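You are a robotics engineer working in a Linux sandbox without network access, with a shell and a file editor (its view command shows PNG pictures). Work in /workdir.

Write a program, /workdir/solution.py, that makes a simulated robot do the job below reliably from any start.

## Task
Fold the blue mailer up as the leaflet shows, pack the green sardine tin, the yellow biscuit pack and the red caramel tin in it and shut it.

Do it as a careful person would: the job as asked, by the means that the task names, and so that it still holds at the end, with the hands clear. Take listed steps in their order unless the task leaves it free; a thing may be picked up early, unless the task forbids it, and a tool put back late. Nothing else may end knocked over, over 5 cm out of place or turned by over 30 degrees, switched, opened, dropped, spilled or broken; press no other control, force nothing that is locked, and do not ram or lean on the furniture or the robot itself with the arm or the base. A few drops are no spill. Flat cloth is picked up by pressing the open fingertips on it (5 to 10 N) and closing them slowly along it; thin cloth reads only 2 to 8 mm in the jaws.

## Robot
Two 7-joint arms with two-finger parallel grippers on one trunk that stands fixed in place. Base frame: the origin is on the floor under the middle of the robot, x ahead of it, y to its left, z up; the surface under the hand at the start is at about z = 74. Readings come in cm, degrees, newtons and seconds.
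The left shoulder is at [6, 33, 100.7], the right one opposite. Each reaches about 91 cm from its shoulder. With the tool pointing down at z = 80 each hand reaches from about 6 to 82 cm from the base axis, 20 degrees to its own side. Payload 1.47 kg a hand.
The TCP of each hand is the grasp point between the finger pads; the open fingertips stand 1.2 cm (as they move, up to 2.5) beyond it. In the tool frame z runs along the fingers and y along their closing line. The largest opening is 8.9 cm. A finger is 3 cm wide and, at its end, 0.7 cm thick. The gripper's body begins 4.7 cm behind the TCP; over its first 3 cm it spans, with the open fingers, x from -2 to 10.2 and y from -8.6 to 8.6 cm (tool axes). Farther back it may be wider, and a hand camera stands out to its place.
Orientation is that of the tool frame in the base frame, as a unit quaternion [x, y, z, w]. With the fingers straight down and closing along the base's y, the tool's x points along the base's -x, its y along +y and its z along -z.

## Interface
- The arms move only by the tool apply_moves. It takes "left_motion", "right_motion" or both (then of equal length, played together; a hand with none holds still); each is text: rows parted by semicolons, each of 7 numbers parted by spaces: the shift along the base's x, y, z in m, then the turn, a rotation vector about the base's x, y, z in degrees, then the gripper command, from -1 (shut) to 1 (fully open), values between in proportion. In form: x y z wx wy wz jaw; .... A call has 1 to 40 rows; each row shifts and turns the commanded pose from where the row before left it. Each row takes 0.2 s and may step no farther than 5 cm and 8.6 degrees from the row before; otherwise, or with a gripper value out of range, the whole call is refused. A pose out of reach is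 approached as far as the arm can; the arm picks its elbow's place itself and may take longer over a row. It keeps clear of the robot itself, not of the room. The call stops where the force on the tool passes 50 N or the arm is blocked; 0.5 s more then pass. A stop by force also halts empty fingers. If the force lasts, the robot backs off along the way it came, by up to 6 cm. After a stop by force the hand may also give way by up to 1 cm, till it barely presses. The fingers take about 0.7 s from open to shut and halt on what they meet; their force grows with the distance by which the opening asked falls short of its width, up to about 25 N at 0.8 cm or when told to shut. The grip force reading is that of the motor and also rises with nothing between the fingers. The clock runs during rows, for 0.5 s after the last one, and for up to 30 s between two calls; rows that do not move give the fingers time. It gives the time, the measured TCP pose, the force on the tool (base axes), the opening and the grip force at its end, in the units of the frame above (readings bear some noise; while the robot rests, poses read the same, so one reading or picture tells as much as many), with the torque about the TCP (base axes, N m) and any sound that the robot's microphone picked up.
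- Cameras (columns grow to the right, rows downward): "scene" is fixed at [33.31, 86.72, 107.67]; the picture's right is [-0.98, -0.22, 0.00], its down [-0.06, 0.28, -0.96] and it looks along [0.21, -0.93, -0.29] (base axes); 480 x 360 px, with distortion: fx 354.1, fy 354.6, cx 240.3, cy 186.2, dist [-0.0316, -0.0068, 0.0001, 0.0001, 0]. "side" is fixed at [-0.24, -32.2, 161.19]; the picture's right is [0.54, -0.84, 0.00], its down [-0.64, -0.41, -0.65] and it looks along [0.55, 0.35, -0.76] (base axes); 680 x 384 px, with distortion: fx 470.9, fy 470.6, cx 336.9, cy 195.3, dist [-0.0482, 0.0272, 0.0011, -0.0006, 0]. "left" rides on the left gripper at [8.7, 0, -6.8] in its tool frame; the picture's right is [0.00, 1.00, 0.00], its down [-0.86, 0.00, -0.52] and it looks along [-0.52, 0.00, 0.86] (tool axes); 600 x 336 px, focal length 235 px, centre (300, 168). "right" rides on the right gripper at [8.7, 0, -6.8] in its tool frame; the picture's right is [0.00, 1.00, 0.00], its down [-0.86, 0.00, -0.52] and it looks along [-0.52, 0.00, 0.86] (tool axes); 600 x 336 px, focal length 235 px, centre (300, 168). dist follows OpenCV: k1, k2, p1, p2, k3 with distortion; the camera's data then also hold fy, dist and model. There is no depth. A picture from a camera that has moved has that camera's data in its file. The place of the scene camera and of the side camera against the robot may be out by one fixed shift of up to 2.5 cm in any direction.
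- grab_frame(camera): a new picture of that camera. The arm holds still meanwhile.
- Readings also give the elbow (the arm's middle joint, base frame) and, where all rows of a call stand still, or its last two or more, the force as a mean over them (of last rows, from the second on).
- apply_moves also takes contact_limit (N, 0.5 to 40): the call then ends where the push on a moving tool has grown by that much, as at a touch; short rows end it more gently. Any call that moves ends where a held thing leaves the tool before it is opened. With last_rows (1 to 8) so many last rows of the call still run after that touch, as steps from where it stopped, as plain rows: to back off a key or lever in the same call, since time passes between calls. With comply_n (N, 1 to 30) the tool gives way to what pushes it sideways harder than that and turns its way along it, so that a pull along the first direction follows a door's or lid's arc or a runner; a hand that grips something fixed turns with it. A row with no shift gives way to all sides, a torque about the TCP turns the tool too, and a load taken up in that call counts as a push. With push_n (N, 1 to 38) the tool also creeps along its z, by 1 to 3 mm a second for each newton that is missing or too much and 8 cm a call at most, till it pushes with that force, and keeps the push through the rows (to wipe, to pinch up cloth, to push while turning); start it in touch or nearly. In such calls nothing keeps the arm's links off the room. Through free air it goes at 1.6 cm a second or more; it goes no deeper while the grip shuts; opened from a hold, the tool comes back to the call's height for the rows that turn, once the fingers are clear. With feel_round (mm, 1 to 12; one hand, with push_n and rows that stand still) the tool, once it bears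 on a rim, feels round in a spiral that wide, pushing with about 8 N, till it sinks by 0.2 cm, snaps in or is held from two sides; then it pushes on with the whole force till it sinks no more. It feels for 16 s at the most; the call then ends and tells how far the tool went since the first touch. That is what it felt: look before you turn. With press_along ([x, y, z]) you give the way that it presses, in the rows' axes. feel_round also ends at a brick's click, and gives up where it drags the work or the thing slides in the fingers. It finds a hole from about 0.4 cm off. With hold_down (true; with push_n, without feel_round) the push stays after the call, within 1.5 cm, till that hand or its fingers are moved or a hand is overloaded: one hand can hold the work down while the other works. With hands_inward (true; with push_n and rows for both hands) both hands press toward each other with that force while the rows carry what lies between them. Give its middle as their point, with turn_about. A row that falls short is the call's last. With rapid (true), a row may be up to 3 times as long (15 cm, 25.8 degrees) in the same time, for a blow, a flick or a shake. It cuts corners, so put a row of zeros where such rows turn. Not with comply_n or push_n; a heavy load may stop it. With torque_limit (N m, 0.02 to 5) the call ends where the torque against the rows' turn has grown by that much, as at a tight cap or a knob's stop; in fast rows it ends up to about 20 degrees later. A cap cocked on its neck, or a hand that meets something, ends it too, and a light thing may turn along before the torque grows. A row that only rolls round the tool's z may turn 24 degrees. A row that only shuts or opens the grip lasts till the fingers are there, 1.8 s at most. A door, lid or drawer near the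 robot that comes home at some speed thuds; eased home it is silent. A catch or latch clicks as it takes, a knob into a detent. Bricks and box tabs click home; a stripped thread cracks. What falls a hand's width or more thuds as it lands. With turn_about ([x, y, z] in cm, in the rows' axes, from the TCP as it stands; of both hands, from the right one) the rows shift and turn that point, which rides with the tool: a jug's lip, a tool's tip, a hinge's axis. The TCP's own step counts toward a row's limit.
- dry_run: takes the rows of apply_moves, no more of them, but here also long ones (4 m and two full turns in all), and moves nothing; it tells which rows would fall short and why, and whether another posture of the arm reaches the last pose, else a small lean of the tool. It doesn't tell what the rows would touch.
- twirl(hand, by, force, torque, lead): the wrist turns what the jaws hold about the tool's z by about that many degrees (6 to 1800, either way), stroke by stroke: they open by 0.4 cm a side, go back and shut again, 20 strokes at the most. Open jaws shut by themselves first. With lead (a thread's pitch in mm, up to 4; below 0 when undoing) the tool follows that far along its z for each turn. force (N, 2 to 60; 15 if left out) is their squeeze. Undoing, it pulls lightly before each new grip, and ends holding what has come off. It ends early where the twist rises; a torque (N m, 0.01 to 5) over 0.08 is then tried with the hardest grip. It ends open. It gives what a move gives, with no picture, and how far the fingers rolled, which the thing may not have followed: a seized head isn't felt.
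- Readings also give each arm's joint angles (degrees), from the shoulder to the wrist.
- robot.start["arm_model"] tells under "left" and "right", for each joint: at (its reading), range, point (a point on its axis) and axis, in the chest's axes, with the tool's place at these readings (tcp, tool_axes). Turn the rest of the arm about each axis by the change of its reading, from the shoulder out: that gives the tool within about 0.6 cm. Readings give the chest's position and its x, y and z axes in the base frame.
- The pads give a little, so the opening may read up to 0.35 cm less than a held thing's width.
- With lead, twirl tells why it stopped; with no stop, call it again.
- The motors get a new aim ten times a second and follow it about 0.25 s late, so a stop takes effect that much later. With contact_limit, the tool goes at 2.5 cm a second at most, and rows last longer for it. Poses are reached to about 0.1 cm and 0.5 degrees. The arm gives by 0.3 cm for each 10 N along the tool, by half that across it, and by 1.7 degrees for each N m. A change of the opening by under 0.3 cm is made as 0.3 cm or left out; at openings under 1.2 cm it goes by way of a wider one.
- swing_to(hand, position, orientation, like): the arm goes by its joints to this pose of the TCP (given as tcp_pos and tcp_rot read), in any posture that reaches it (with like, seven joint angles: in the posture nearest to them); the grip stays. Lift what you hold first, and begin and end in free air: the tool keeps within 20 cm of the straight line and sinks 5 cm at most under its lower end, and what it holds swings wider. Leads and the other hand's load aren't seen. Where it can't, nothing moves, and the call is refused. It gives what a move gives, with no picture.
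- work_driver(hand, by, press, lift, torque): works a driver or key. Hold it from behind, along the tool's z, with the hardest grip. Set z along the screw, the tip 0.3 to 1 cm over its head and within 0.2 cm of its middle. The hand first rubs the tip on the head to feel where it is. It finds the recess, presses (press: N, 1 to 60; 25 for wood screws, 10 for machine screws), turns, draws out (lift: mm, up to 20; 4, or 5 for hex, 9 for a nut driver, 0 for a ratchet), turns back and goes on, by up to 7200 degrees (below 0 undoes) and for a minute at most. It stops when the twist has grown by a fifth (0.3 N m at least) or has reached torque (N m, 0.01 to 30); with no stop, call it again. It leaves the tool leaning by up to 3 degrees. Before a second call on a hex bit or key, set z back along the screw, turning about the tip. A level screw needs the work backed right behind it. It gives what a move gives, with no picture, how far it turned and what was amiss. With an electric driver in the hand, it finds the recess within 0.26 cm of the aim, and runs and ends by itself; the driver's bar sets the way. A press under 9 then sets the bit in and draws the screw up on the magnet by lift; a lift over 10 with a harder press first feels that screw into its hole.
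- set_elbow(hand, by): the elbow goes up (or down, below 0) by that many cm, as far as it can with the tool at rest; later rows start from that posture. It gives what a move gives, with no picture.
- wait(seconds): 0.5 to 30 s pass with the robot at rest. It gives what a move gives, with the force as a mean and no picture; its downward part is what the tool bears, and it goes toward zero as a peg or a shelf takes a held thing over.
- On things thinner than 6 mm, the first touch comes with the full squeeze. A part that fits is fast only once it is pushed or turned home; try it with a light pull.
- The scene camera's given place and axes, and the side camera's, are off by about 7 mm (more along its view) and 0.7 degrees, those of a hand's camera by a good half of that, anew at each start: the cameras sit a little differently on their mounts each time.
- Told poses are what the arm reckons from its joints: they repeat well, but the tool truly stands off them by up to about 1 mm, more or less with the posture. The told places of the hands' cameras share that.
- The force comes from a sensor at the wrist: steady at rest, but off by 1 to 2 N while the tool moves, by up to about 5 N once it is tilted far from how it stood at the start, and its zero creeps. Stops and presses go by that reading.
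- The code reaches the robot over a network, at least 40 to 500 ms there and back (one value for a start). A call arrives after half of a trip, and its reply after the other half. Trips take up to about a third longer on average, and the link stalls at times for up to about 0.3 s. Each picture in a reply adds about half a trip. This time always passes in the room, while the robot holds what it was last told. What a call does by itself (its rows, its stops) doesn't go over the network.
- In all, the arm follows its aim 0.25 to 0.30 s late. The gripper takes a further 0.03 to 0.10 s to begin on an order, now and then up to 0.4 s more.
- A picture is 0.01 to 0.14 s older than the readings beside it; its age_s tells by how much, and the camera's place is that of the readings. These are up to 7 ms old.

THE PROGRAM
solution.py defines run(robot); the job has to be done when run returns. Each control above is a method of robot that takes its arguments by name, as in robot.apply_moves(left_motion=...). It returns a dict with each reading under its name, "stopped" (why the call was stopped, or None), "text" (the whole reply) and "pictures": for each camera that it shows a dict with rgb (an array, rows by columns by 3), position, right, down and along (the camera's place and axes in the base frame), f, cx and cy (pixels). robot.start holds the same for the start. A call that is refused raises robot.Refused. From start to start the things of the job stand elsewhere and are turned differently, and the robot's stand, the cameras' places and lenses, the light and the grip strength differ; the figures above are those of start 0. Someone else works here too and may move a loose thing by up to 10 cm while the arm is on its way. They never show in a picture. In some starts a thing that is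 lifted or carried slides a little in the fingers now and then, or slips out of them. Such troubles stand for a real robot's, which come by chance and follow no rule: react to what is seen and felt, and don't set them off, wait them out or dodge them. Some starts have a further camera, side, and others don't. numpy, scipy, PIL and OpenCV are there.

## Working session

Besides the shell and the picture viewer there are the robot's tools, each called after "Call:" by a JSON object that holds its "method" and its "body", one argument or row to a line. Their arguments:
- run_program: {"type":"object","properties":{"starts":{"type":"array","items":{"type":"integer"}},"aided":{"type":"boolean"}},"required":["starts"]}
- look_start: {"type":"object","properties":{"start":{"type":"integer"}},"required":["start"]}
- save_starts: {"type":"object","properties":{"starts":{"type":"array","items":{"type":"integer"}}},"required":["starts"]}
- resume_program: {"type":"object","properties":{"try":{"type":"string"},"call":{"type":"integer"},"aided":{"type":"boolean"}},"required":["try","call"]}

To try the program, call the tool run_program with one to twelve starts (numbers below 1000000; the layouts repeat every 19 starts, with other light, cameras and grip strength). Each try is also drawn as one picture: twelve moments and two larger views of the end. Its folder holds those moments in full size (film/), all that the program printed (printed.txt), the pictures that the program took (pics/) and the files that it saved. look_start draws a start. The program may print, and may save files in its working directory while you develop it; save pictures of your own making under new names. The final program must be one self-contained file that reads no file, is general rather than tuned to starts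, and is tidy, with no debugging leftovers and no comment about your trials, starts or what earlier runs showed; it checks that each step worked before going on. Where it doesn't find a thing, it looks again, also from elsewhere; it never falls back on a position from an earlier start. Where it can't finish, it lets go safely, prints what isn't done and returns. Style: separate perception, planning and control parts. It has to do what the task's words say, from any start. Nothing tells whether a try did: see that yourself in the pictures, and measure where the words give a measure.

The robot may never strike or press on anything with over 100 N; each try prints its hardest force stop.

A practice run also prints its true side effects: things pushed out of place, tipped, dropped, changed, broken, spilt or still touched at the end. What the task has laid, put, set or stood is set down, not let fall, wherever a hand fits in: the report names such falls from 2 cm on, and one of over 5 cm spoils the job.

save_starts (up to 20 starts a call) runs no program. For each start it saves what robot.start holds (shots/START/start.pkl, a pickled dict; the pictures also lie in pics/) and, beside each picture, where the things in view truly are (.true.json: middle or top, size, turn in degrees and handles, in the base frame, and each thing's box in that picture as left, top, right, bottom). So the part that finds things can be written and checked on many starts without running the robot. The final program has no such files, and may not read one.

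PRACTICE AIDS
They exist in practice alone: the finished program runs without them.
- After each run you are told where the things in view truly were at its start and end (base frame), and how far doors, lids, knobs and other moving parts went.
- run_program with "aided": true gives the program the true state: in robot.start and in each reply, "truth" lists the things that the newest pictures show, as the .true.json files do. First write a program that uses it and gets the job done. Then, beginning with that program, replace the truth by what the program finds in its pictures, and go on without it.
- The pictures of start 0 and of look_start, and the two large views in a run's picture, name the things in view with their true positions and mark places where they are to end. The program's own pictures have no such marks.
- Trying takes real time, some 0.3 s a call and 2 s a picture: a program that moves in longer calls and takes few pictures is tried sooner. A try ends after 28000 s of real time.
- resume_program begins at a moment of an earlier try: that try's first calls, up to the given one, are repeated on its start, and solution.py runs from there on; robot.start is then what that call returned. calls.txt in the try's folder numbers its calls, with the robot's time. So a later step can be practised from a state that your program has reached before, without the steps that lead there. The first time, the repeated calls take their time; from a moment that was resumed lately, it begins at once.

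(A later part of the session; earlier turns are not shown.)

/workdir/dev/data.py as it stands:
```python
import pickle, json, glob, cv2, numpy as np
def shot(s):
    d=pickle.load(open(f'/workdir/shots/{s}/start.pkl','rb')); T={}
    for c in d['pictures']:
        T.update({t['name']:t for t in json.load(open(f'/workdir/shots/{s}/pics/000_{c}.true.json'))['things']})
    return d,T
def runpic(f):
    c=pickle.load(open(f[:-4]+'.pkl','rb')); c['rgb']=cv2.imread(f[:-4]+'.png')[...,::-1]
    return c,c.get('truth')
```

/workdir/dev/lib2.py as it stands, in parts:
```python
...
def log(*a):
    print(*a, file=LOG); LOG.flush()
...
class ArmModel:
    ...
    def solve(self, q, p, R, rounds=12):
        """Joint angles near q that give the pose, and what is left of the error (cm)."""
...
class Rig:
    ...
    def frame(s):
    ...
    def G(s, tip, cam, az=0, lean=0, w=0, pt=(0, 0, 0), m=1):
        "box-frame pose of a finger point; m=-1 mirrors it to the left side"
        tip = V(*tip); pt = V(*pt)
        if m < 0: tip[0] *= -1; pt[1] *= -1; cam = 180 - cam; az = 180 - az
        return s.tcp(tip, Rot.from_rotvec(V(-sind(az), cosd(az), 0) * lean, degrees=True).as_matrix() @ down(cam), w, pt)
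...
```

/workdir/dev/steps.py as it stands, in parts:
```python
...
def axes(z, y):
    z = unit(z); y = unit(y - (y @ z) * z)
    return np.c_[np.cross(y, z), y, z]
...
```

```bash
mkdir -p /workdir/src; cd /workdir; cat > src/0_geometry.py <<'E'
"""Folds the mailer up from its flat blank, packs the three goods in it and shuts it.

Lengths are in cm, angles in degrees and forces in N. The mailer's frame lies on the table under the middle of its
floor, with X towards the right wall and Y towards the lid.

Parts: geometry (the shapes of the things), perception (fits these shapes to pictures), planning (hand poses and
where the mailer should stand for each stage), control (moves the arms) and the job (its steps and their checks).
"""
from collections import namedtuple
from functools import lru_cache
from itertools import product

import cv2
import numpy as np
from scipy.spatial.transform import Rotation

# ======================================================================================================================
# Geometry
# ======================================================================================================================

SIDES = {'left': -1, 'right': 1}
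OTHER = {'left': 'right', 'right': 'left'}
TABLE_HEIGHT = 74.0


def vec(*values):
    return np.array(values, float)


def unit(v):
    return np.asarray(v, float) / np.linalg.norm(v)


def sin(angle):
    return np.sin(np.radians(angle))


def cos(angle):
    return np.cos(np.radians(angle))


def wrap(angle, period=360):
    return (angle + period / 2) % period - period / 2


def heading(azimuth):
    return vec(cos(azimuth), sin(azimuth), 0)


def azimuth_of(v):
    return np.degrees(np.arctan2(v[1], v[0]))


def rot_x(angle):
    c, s = cos(angle), sin(angle)
    return vec((1, 0, 0), (0, c, -s), (0, s, c))


def rot_y(angle):
    c, s = cos(angle), sin(angle)
    return vec((c, 0, s), (0, 1, 0), (-s, 0, c))


def rot_z(angle):
    c, s = cos(angle), sin(angle)
    return vec((c, -s, 0), (s, c, 0), (0, 0, 1))


def rot(vector):
    """The rotation matrix of a rotation vector."""
    return cv2.Rodrigues(np.radians(vector, dtype=float))[0]


def rot_vector(matrix):
    return Rotation.from_matrix(matrix).as_rotvec(degrees=True)


UP = vec(0, 0, 1)

# A panel hangs on its parent at `origin`, turned by `turn` in the parent's plane. In its own frame x runs along that
# crease, y away from it and z out of the face that ends up inside. Outlines are convex.
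Panel = namedtuple('Panel', 'name parent origin turn outline')


class Shape:
    """A tree of flat panels of one colour. Its state is a dict of x, y, z, yaw and each crease's angle."""

    def __init__(self, colour, panels, thickness, rise, solid):
        self.colour, self.panels, self.half, self.rise, self.solid = colour, panels, thickness / 2, rise, solid
        self.names = [panel.name for panel in panels]
        self.outlines = [cv2.convexHull(np.float32(panel.outline))[:, 0].astype(float) for panel in panels]
        owners, points, normals, self.bounds = [], [], [], []
        for index, outline in enumerate(self.outlines):
            edges = np.roll(outline, -1, 0) - outline
            outward = np.array([unit((dy, -dx)) for dx, dy in edges])
            self.bounds.append((outward, (outward * outline).sum(1)))
            for corner, edge, normal in zip(outline, edges, outward):
                count = max(1, round(np.linalg.norm(edge) / 0.7))
                points += [corner + edge * (k + 0.5) / count for k in range(count)]
                normals += [normal] * count
                owners += [index] * count
        self.owners, self.points, self.normals = np.array(owners), np.array(points), np.array(normals)

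    def frames(self, state):
        """The rotations and origins of all panels' mid-planes in the base frame."""
        rotations, origins = [rot_z(state['yaw'])], [vec(state['x'], state['y'], state['z'] + self.rise)]
        for panel in self.panels[1:]:
            parent = self.names.index(panel.parent)
            origins.append(origins[parent] + rotations[parent][:, :2] @ panel.origin)
            rotations.append(rotations[parent] @ rot_z(panel.turn) @ rot_x(state[panel.name]))
        return np.array(rotations), np.array(origins)

    def rim(self, state):
        """Points along all panels' outlines in the base frame."""
        rotations, origins = self.frames(state)
        return origins[self.owners] + np.einsum('nij,nj->ni', rotations[self.owners, :, :2], self.points)


def mirrored(points):
    return list(points) + [(-x, y) for x, y in points]


def mailer_panels():
    panels = [Panel('floor', None, None, 0, mirrored([(10.9, -6.65), (10.9, 6.65)])),
              Panel('front', 'floor', (0, -6.65), 180, mirrored([(10.5, -0.1), (10.5, 7.5)])),
              Panel('back', 'floor', (0, 6.65), 0, mirrored([(10.5, -0.1), (10.5, 7.5)])),
              Panel('lid', 'back', (0, 7.5), 0, mirrored([(9.7, -0.1), (9.7, 12.95)])),
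              Panel('tuck', 'lid', (0, 12.95), 0,
                    mirrored([(9.25, -0.1), (9.25, 4.8), (8.98, 5.8), (8.25, 6.53), (7.25, 6.8)]))]
    ear = [(0.3, 0), (7.15, 0), (7.15, 3.8), (5.85, 6.25), (0.3, 6.25)]
    wing = [(0.25, 0), (12.45, 0), (10.25, 6.6), (6.05, 6.6), (2.55, 3.8)]
    for side, m in SIDES.items():
        panels += [
            Panel(f'{side} front ear', 'front', (-m * 10.5, 0), m * 90, [(m * x, y) for x, y in ear]),
            Panel(f'{side} back ear', 'back', (m * 10.5, 0), -m * 90, [(-m * x, y) for x, y in ear]),
            Panel(f'{side} wing', 'lid', (m * 9.7, 0), -m * 90, [(-m * x, y) for x, y in wing]),
            Panel(f'{side} outer wall', 'floor', (m * 10.82, 0), -m * 90, mirrored([(6.65, -0.1), (6.65, 7.51)])),
            Panel(f'{side} wall top', f'{side} outer wall', (0, 7.51), 0, mirrored([(6.2, 0), (6.2, 0.69)])),
            Panel(f'{side} inner wall', f'{side} wall top', (0, 0.69), 0, mirrored([(6.2, 0), (5.9, 7.33)]))]
    return panels


def slab(colour, outline, thickness, rise):
    return Shape(colour, [Panel('body', None, None, 0, outline)], thickness, rise, solid=True)


MAILER = Shape('blue', mailer_panels(), thickness=0.3, rise=0.15, solid=False)
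FLAT = dict.fromkeys(MAILER.names[1:], 0.0)

# The shape of a good is its coloured part: the tin's lid, the whole pack, the label. Its z is that of its foot.
Good = namedtuple('Good', 'name length width shape')
GOOD_HEIGHT = 2.0
CARAMELS = Good('red caramel tin', 5.5, 5.5, slab('red', [2.75 * heading(a)[:2] for a in range(0, 360, 15)], 1.0, 1.5))
BISCUITS = Good('yellow biscuit pack', 11.0, 5.0, slab('yellow', mirrored([(5.5, -2.5), (5.5, 2.5)]), 2.0, 1.0))
SARDINES = Good('green sardine tin', 10.2, 5.6, slab('green', mirrored([(4.3, -2.3), (4.3, 2.3)]), 0.0, 2.0))
GOODS = (CARAMELS, BISCUITS, SARDINES)


def place_of(state):
    return vec(state['x'], state['y'], state['z'])


E
cat > src/1_perception.py <<'E'
# ======================================================================================================================
# Perception
# ======================================================================================================================

# For each colour: the contrast that shows it, as (more, less) of the channels; the ratio of their difference to their
# sum at which a pixel is undecided; and how far from that ratio it is sure.
COLOURS = {'blue': (lambda r, g, b: (b, r), 0.06, 0.2),
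           'red': (lambda r, g, b: (r, g), 0.36, 0.1),
           'green': (lambda r, g, b: (g, np.maximum(r, b)), 0.04, 0.08),
           'yellow': (lambda r, g, b: (np.minimum(g, r), b), 0.40, 0.08)}

Fit = namedtuple('Fit', 'state mount support share')


class View:
    """A picture with its camera. `mount` corrects the told camera by a shift and a turn in its own axes."""

    def __init__(self, picture, mount=np.zeros(6)):
        self.rgb = cv2.GaussianBlur(np.float32(picture['rgb']), (0, 0), 0.7)
        self.size = vec(*self.rgb.shape[1::-1])
        self.focal, self.centre = picture['f'], vec(picture['cx'], picture['cy']) - 0.5
        self.told_position = vec(*picture['position'])
        self.told_axes = vec(picture['right'], picture['down'], picture['along'])
        self.maps = {}
        self.set_mount(mount)

    def set_mount(self, mount):
        self.mount = mount
        self.position = self.told_position + mount[:3] @ self.told_axes
        self.axes = rot(mount[3:]) @ self.told_axes

    def in_camera(self, points):
        return (points - self.position) @ self.axes.T

    def pixels_of(self, seen):
        return self.centre + self.focal * seen[..., :2] / np.maximum(seen[..., 2:], 1e-3)

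    def project(self, points):
        return self.pixels_of(self.in_camera(points))

    def on_plane(self, pixels, height):
        """Where the rays through these pixels meet a level plane."""
        rays = np.c_[(pixels - self.centre) / self.focal, np.ones(len(pixels))] @ self.axes
        return self.position + rays * (height - self.position[2]) / np.minimum(rays[:, 2:], -1e-3)

    def shows(self, pixels, border=0):
        return ((pixels >= border) & (pixels <= self.size - 1 - border)).all(-1)

    def colour(self, name):
        """Two maps of a colour: a vote from -1 (not it) to 1 (it), and its contrast, which mixes linearly."""
        if name not in self.maps:
            channels, undecided, sure = COLOURS[name]
            more, less = channels(*cv2.split(self.rgb))
            contrast = more - less - undecided * (more + less + 12)
            if name != 'blue':
                contrast = cv2.morphologyEx(contrast, cv2.MORPH_CLOSE, np.ones((5, 5), np.uint8))
            self.maps[name] = np.clip(contrast / (more + less + 12) / sure, -1, 1), contrast
        return self.maps[name]


def sample(image, pixels):
    return cv2.remap(image, np.float32(pixels), None, cv2.INTER_LINEAR)


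def clip_near(polygon, near=2.0):
    """The part of a polygon (camera axes) that lies in front of the camera."""
    if polygon[:, 2].min() >= near:
        return polygon
    kept = []
    for a, b in zip(polygon, np.roll(polygon, -1, 0)):
        if a[2] >= near:
            kept.append(a)
        if (a[2] >= near) != (b[2] >= near):
            kept.append(a + (b - a) * (near - a[2]) / (b[2] - a[2]))
    return np.array(kept)


def silhouette(shape, state, view):
    """The pixels that the shape covers in its own colour."""
    mask = np.zeros(view.rgb.shape[:2], np.uint8)
    for R, origin, outline in zip(*shape.frames(state), shape.outlines):
        lift = R[:, 2] * shape.half * np.sign((view.position - origin) @ R[:, 2])
        face = origin + outline @ R[:, :2].T
        seen = clip_near(view.in_camera(np.r_[face + lift, face - lift] if shape.solid else face + lift))
        if len(seen) > 2:
            cv2.fillConvexPoly(mask, cv2.convexHull(np.int32(16 * view.pixels_of(seen))), 1, shift=4)
    return mask


def agreement(shape, state, views):
    """The sum of the colour's votes over all pixels that the shape covers."""
    total = 0.0
    for view in views:
        mask = silhouette(shape, state, view)
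        total += cv2.mean(view.colour(shape.colour)[0], mask)[0] * cv2.countNonZero(mask)
    return total


def climb(shape, state, views, steps=(4, 2, 1, 0.5)):
    """Shifts and turns the shape for as long as it covers its colour better."""
    best = agreement(shape, state, views)
    for step in steps:
        before = None
        while best != before:
            before = best
            for (key, scale), sign in product((('x', 1), ('y', 1), ('yaw', 2.5)), (1, -1)):
                moved = {**state, key: state[key] + sign * scale * step}
                score = agreement(shape, moved, views)
                if score > best:
                    state, best = moved, score
    return best, state


def scan_crease(state, views, crease, angles):
    """The crease's angle that explains the pictures best; where they leave it open, the one nearest the expected."""
    def merit(angle):
        return agreement(MAILER, {**state, crease: angle}, views) - 2 * abs(angle - state[crease])
    return {**state, crease: float(max(angles, key=merit))}


def first_hits(shape, state, eye, targets, skip):
    """How far each ray from the eye gets before it meets a panel, in parts of the way to its target."""
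    rays, nearest = targets - eye, np.full(len(targets), np.inf)
    for index, (R, origin, (outward, limits)) in enumerate(zip(*shape.frames(state), shape.bounds)):
        start, way = (eye - origin) @ R, rays @ R
        part = -start[2] / (way[:, 2] + 1e-12)
        inside = ((start[:2] + part[:, None] * way[:, :2]) @ outward.T <= limits).all(1)
        nearest = np.where(inside & (part > 0) & (skip != index), np.minimum(nearest, part), nearest)
    return nearest


class Contour:
    """The points of a shape's outline that a view should show against another colour, and where it does."""

    def __init__(self, shape, state, view, reach):
        self.shape, self.view = shape, view
        rotations, origins = (part[shape.owners] for part in shape.frames(state))
        middle = shape.rim(state)
        sight = view.position - middle
        normal = rotations[:, :, 2]
        outward = np.einsum('nij,nj->ni', rotations[:, :, :2], shape.normals)
        facing = np.sign((sight * normal).sum(1))
        far_face = shape.solid & ((sight * outward).sum(1) > 0)
        self.lift = np.where(far_face, -facing, facing) * shape.half
        edge = middle + normal * self.lift[:, None]
        pixels = view.project(edge)
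        tangent = view.project(edge + 0.1 * np.cross(normal, outward)) - pixels
        across = tangent[:, ::-1] * (1, -1) / (np.linalg.norm(tangent, axis=1, keepdims=True) + 1e-9)
        spread = ((view.project(edge + 0.1 * outward) - pixels) * across).sum(1)
        across *= np.sign(spread)[:, None]
        usable = view.shows(pixels, 4) & (view.in_camera(edge)[:, 2] > 3) & (abs(spread) > 0.1)
        if not shape.solid:
            beyond = sample(silhouette(shape, state, view), (pixels + 2.5 * across)[None])[0]
            usable &= (beyond == 0) & (first_hits(shape, state, view.position, middle - 0.2 * outward, shape.owners) > 0.98)
        self.chosen = np.flatnonzero(usable)
        self.expected = len(self.chosen)
        self.across, self.found = across[usable], pixels[usable]
        if self.expected:
            self.search(reach)

    def search(self, reach):
        """Moves each point along its normal to the nearest place where the colour ends, or drops it."""
        offsets = np.arange(-reach - 3, reach + 3.5, 0.5)
        lines = self.found[:, None] + offsets[:, None] * self.across[:, None]
        votes, contrast = (sample(image, lines) for image in self.view.colour(self.shape.colour))
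        votes[~self.view.shows(lines)] = np.nan
        step = np.nan_to_num(np.minimum(votes[:, :-12], votes[:, 2:-10]) - votes[:, 10:-2], nan=-2)
        best = np.argmax(np.minimum(step, 1.5) - 0.02 * abs(offsets[6:-6]), 1)
        rows = np.arange(len(best))
        window = contrast[rows[:, None], best[:, None] + np.arange(13)]
        slopes = np.maximum(window[:, :-1] - window[:, 1:], 0) ** 2 + 1e-6
        offset = offsets[best] + slopes @ (np.arange(12) + 0.5) / 2 / slopes.sum(1)
        clear = (step[rows, best] > 1.25) & (votes[rows, best + 2] > 0.4)
        self.chosen, self.across = self.chosen[clear], self.across[clear]
        self.found = self.found[clear] + offset[clear, None] * self.across

    def misses(self, rotations, origins):
        """How many pixels the outline is off at each point."""
        owners = self.shape.owners[self.chosen]
        local = np.c_[self.shape.points[self.chosen], self.lift[self.chosen]]
        edge = origins[owners] + np.einsum('nij,nj->ni', rotations[owners], local)
        return ((self.view.project(edge) - self.found) * self.across).sum(1)


def refine(shape, state, views, spreads, calibrate=False):
    """Fits the outline to the colour's edges. `spreads` tells which values are free, and how uncertain.

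    With `calibrate` the views' common camera mount is fitted as well.
    """
    keys = list(spreads)
    prior, spread = vec(*(state[key] for key in keys)), vec(*spreads.values())
    if calibrate:
        prior, spread = np.r_[prior, np.zeros(6)], np.r_[spread, [0.4] * 3, [0.4] * 3]

    def unpack(values):
        for view in views if calibrate else ():
            view.set_mount(values[-6:])
        return {**state, **dict(zip(keys, values.tolist()))}

    def misses(values):
        frames = shape.frames(unpack(values))
        return np.concatenate([contour.misses(*frames) for contour in contours])

    values = prior
    for reach, scale in ((12, 5), (8, 3), (5, 1.5), (3, 0.8), (3, 0.8)):
        contours = [Contour(shape, unpack(values), view, reach) for view in views]
        off = misses(values)
        slopes = np.array([(misses(values + nudge) - off) / 0.01 for nudge in 0.01 * np.eye(len(values))]).T
        change = np.zeros(len(values))
        for _ in range(4):
            weights = 0.5 / (scale ** 2 + (off + slopes @ change) ** 2)
            change = np.linalg.solve((slopes.T * weights) @ slopes + np.diag(spread ** -2),
                                     (prior - values) / spread ** 2 - (slopes.T * weights) @ off)
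        values = values + change
    support = int((abs(misses(values)) < 1.5).sum())
    return Fit(unpack(values), views[0].mount, support, support / max(1, sum(c.expected for c in contours)))


def table_map(view, image, xs, ys, height):
    """An image of the view resampled onto the table's plane, rows along x; nan where the view doesn't reach."""
    seen = view.in_camera(np.stack(np.broadcast_arrays(xs[:, None], ys[None], height), -1))
    pixels = view.pixels_of(seen)
    return np.where(view.shows(pixels) & (seen[..., 2] > 1), sample(image, pixels), np.nan)


def find_mailer(views, state):
    """Searches the whole table for the mailer, folded as in `state`. Gives its rough state, or None."""
    xs, ys = np.arange(12.0, 90), np.arange(-70.0, 80)
    votes = np.nansum([table_map(view, view.colour('blue')[0], xs, ys, state['z']) for view in views], 0)
    count, _, stats, centres = cv2.connectedComponentsWithStats(np.uint8(votes > 0.5))
    if count < 2 or stats[1:, cv2.CC_STAT_AREA].max() < 100:
        return None
    column, row = centres[1 + stats[1:, cv2.CC_STAT_AREA].argmax()]
    seeds = [{**state, 'x': xs[0] + row, 'y': ys[0] + column, 'yaw': yaw} for yaw in range(-180, 180, 30)]
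    best = max((climb(MAILER, seed, views, (4, 2)) for seed in seeds), key=lambda result: result[0])
    return climb(MAILER, best[1], views, (1, 0.5))[1]


def find_good(good, view, height):
    """Searches a view for a good whose foot is at about this height. Gives its fit, or None."""
    shape = good.shape
    size = np.sort(np.ptp(shape.outlines[0], axis=0))
    blobs = cv2.findContours(np.uint8(view.colour(shape.colour)[0] > 0), cv2.RETR_EXTERNAL, cv2.CHAIN_APPROX_SIMPLE)[0]
    fits = []
    for blob in sorted(blobs, key=cv2.contourArea, reverse=True)[:4]:
        corners = view.on_plane(blob[:, 0], height + shape.rise)[:, :2]
        (x, y), sides, angle = cv2.minAreaRect(np.float32(corners))
        if not (0.4 * size < np.sort(sides)).all() or not (np.sort(sides) < 1.3 * size + 3).all():
            continue
        state = dict(x=x, y=y, z=height, yaw=angle if sides[0] > sides[1] else angle + 90)
        state = climb(shape, state, [view], (1, 0.5, 0.25))[1]
        fits.append(refine(shape, state, [view], dict(x=2, y=2, z=0.5, yaw=10)))
    return max((fit for fit in fits if fit.share > 0.4 and fit.support > 8), key=lambda fit: fit.support, default=None)


def find_table_edge(views, state):
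    """The x of the table's front edge: the line across the pictures from which on they show bright wood."""
    xs, ys = np.arange(12, state['x'] - 3, 0.25), state['y'] + np.arange(-45.0, 46)
    steps = []
    for view in views:
        blue = view.colour('blue')
        near_blue = cv2.dilate(np.uint8(blue[0] > 0), np.ones((5, 5), np.uint8)) > 0
        wood = np.where(near_blue, np.nan, np.log(np.maximum(view.rgb[..., 0] - view.rgb[..., 2], 0) + 10))
        strip = table_map(view, np.float32(wood), xs, ys, state['z'])
        steps.append(strip[6:] - strip[:-6])
    steps = np.concatenate(steps, 1)
    merit = np.nansum(np.clip(steps, -0.6, 0.6), 1) / (np.isfinite(steps).sum(1) + 20)
    return xs[3 + merit.argmax()] if merit.max() > 0.15 else None


E
cat > dev/truth.py <<'E'
NAMES = {'front wall': 'front', 'back wall': 'back', 'lid': 'lid', 'tuck flap': 'tuck'}
for _s in SIDES:
    NAMES.update({f'{_s} {k}': f'{_s} {k}' for k in ('front ear', 'back ear', 'outer wall', 'wall top', 'inner wall')})
    NAMES[f'{_s} lid wing'] = f'{_s} wing'
SHORT = {'front': 'F', 'back': 'B', 'lid': 'L', 'tuck': 'T'}
for _s in SIDES:
    SHORT.update({f'{_s} {k}': _s[0] + v for k, v in (('front ear', 'fe'), ('back ear', 'be'), ('outer wall', 'o'), ('wall top', 't'), ('inner wall', 'i'), ('wing', 'w'))})
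def true_state(seen):
    st = {v: seen['blue mailer ' + k]['now'] for k, v in NAMES.items() if 'blue mailer ' + k in seen}
    P, Q = [], []
    for n, q in (('back wall', (0, 6.65)), ('front wall', (0, -6.65)), ('right outer wall', (10.82, 0)), ('left outer wall', (-10.82, 0))):
        if 'blue mailer ' + n in seen: P.append(seen['blue mailer ' + n]['pivot'][:2]); Q.append(q)
    m = seen.get('blue mailer')
    if m: P.append(m['centre'][:2]); Q.append((0, 0))
    if not P: return st
    p = np.array(P) @ [1, 1j]; q = np.array(Q) @ [1, 1j]
    e = ((p - p.mean()) * np.conj(q - q.mean())).sum()
    for n, sg in (('back wall', 1), ('front wall', -1), ('right outer wall', 1j), ('left outer wall', -1j)):
        if 'blue mailer ' + n in seen: e += 30 * sg * (np.array(seen['blue mailer ' + n]['axis'][:2]) @ [1, 1j])
    if m: e += 30 * np.exp(1j * np.radians(m['yaw']))
    e /= abs(e); o = p.mean() - e * q.mean()
    st.update(x=o.real, y=o.imag, z=74.0, yaw=np.degrees(np.angle(e)))
    return st
def overlay(shape, state, view, scale=2, img=None):
    if img is None: img = cv2.resize(np.uint8(255 * (view.rgb / 255) ** .7)[..., ::-1], None, fx=scale, fy=scale, interpolation=cv2.INTER_CUBIC)
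    m = cv2.resize(silhouette(shape, state, view) * 255, None, fx=scale, fy=scale)
    cv2.drawContours(img, cv2.findContours(np.uint8(m > 127), cv2.RETR_LIST, cv2.CHAIN_APPROX_NONE)[0], -1, (255, 255, 255), 1)
    c = Contour(shape, state, view, 4)
    if len(c.chosen):
        for p, r in zip(c.found, c.misses(*shape.frames(state))):
            cv2.circle(img, tuple(np.int32((p + .5) * scale)), 2, (0, 255, 0) if abs(r) < 1.5 else (0, 0, 255), -1)
    return img
E
cat > dev/env.py <<'E'
import sys, glob, time
sys.path.insert(0,'/workdir/dev')
for _f in sorted(glob.glob('/workdir/src/*.py'))+['/workdir/dev/truth.py','/workdir/dev/data.py']:
    exec(compile(open(_f).read(),_f,'exec'))
np.set_printoptions(precision=2,suppress=True,linewidth=200)
E
python3 - <<'E'
exec(open('/workdir/dev/env.py').read())
for s in range(19):
    d,T=shot(s); tr=true_state(T); t0=time.time()
    vs=[View(d['pictures'][c]) for c in ('scene','left','right')]
    st=find_mailer(vs,{**FLAT,'z':74.}); t1=time.time()
    f=refine(MAILER,st,vs[1:2],dict(x=2,y=2,yaw=5,z=.5)); t2=time.time()
    e=lambda st: np.array([st[k]-tr[k] for k in ('x','y','z','yaw')])
    gs=[find_good(g,vs[2],75.) for g in GOODS]
    print(s,e(st),e(f.state),f.support,round(f.share,2),'%.1f %.2f'%(t1-t0,t2-t1),find_table_edge(vs[:1],st),[g and (np.round(place_of(g.state)-T[G.name]['centre']+UP,1).tolist(),round(g.share,1)) for g,G in zip(gs,GOODS)])
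E
```

```text
0 [ 0.1   0.32  0.   -0.42] [ 0.26  0.62  0.06 -0.47] 121 0.75 1.8 0.04 21.75 [None, ([-0.2, 0.1, -0.6], 1.0), ([-0.2, 0.2, -0.5], 0.9)]
1 [-0.52 -0.1   0.    0.01] [-0.11 -0.1   0.    0.26] 108 0.82 1.7 0.04 21.5 [None, ([0.1, -0.2, -0.1], 1.0), ([0.3, 0.1, -0.3], 1.0)]
2 [ 0.04  0.16  0.   -1.18] [ 0.53 -0.07  0.12 -1.23] 150 0.82 1.4 0.04 15.0 [None, ([-0.1, 0.3, -0.2], 1.0), ([-0.5, 0.7, -0.2], 0.7)]
3 [ 0.18 -0.3   0.    0.64] [-0.18 -0.35  0.25  0.42] 189 0.83 1.5 0.04 28.75 [([-0.1, -0.1, -0.3], 0.5), ([-0.2, -0.2, -0.2], 1.0), ([0.6, -0.0, -0.8], 0.7)]
4 [-0.9   0.7   0.    0.27] [-0.37  0.34 -0.29 -0.04] 193 0.88 1.6 0.04 20.5 [None, ([-0.7, 0.2, 0.3], 0.9), ([-0.9, 0.5, 0.0], 0.8)]
5 [-0.36  0.84  0.   -0.51] [-0.13  0.94 -0.08 -0.41] 176 0.84 1.7 0.05 15.0 [None, ([-0.0, -0.1, -0.1], 1.0), ([0.5, -0.4, -0.5], 0.6)]
6 [ 0.44 -0.    0.   -0.62] [ 0.14  0.22  0.34 -0.08] 160 0.8 1.9 0.04 22.75 [([0.1, -0.7, 0.2], 0.7), ([-0.1, -0.7, 0.8], 1.0), ([0.1, -0.5, 0.1], 0.5)]
7 [-0.13  0.69  0.   -0.02] [0.09 0.56 0.4  0.3 ] 272 0.95 1.8 0.04 17.0 [([-0.0, 0.2, -0.4], 0.5), ([0.3, 0.2, -0.8], 0.9), ([0.7, 0.3, -0.6], 0.5)]
8 [ 0.27 -0.3   0.   -1.31] [ 0.07 -0.2   0.27 -0.02] 227 0.9 1.4 0.05 20.75 [([-0.5, 0.0, 0.3], 0.7), ([-0.6, -0.3, 0.0], 0.9), ([0.1, -0.1, -0.7], 0.6)]
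9 [-0.37 -0.45  0.   -0.05] [-0.28 -0.39 -0.1  -0.04] 198 0.9 1.5 0.04 25.25 [([-0.6, -0.5, 0.1], 0.5), ([-0.5, -0.5, -0.4], 0.8), ([0.2, -0.1, -0.7], 0.6)]
10 [-0.59 -0.    0.    0.55] [-0.31  0.14 -0.57 -0.11] 155 0.75 1.9 0.04 15.75 [([0.4, 0.4, -0.2], 1.0), ([0.1, 0.2, 0.2], 1.0), ([0.1, -0.2, -0.0], 0.5)]
11 [-0.04  0.22  0.   -0.7 ] [-0.22  0.1  -0.34 -0.3 ] 259 0.94 1.9 0.05 29.25 [([-0.4, 0.0, 0.2], 1.0), None, None]
12 [-0.59  0.3   0.   -1.03] [-0.47 -0.12  0.72 -0.29] 266 0.92 2.0 0.04 27.25 [([-0.5, 0.3, -0.2], 0.5), ([-0.3, 0.4, -0.1], 0.6), None]
13 [ 0.15 -0.24  0.   -0.21] [-0.06 -0.26  0.14 -0.35] 182 0.83 1.5 0.04 18.5 [([-0.4, -0.3, -0.1], 0.4), ([0.1, -0.4, -0.8], 0.9), ([0.4, -0.1, -0.7], 0.6)]
14 [-0.02  0.45  0.    0.28] [ 0.04  0.53 -0.3   0.14] 232 0.93 1.6 0.05 28.0 [([-0.3, -0.3, -0.3], 0.4), ([-0.3, -0.3, -0.1], 0.7), ([-0.6, 0.1, 0.5], 1.0)]
15 [ 0.12 -0.33  0.    0.41] [ 0.1   0.08 -0.76 -0.04] 205 0.88 1.8 0.05 17.25 [None, ([0.1, -0.5, -0.5], 0.9), None]
16 [-0.3  -0.34  0.   -0.66] [ 0.08 -0.23 -0.45  0.17] 176 0.9 1.7 0.04 16.5 [([-0.6, -0.4, 0.4], 0.7), ([-0.3, -0.4, -0.6], 1.0), ([-0.3, -0.4, -0.2], 1.0)]
17 [ 0.02  0.14  0.   -0.58] [-0.03 -0.15  0.94 -0.1 ] 261 0.91 1.5 0.04 18.25 [None, ([0.2, 0.2, 0.4], 0.7), ([-0.5, 0.1, 0.0], 0.6)]
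18 [ 0.12  0.67  0.   -0.63] [ 0.28  0.28 -0.41  0.43] 180 0.85 1.7 0.04 16.25 [([-0.6, 0.1, -0.3], 0.5), ([-0.2, -0.1, 0.2], 0.9), ([0.2, 0.4, -0.5], 0.4)]
```

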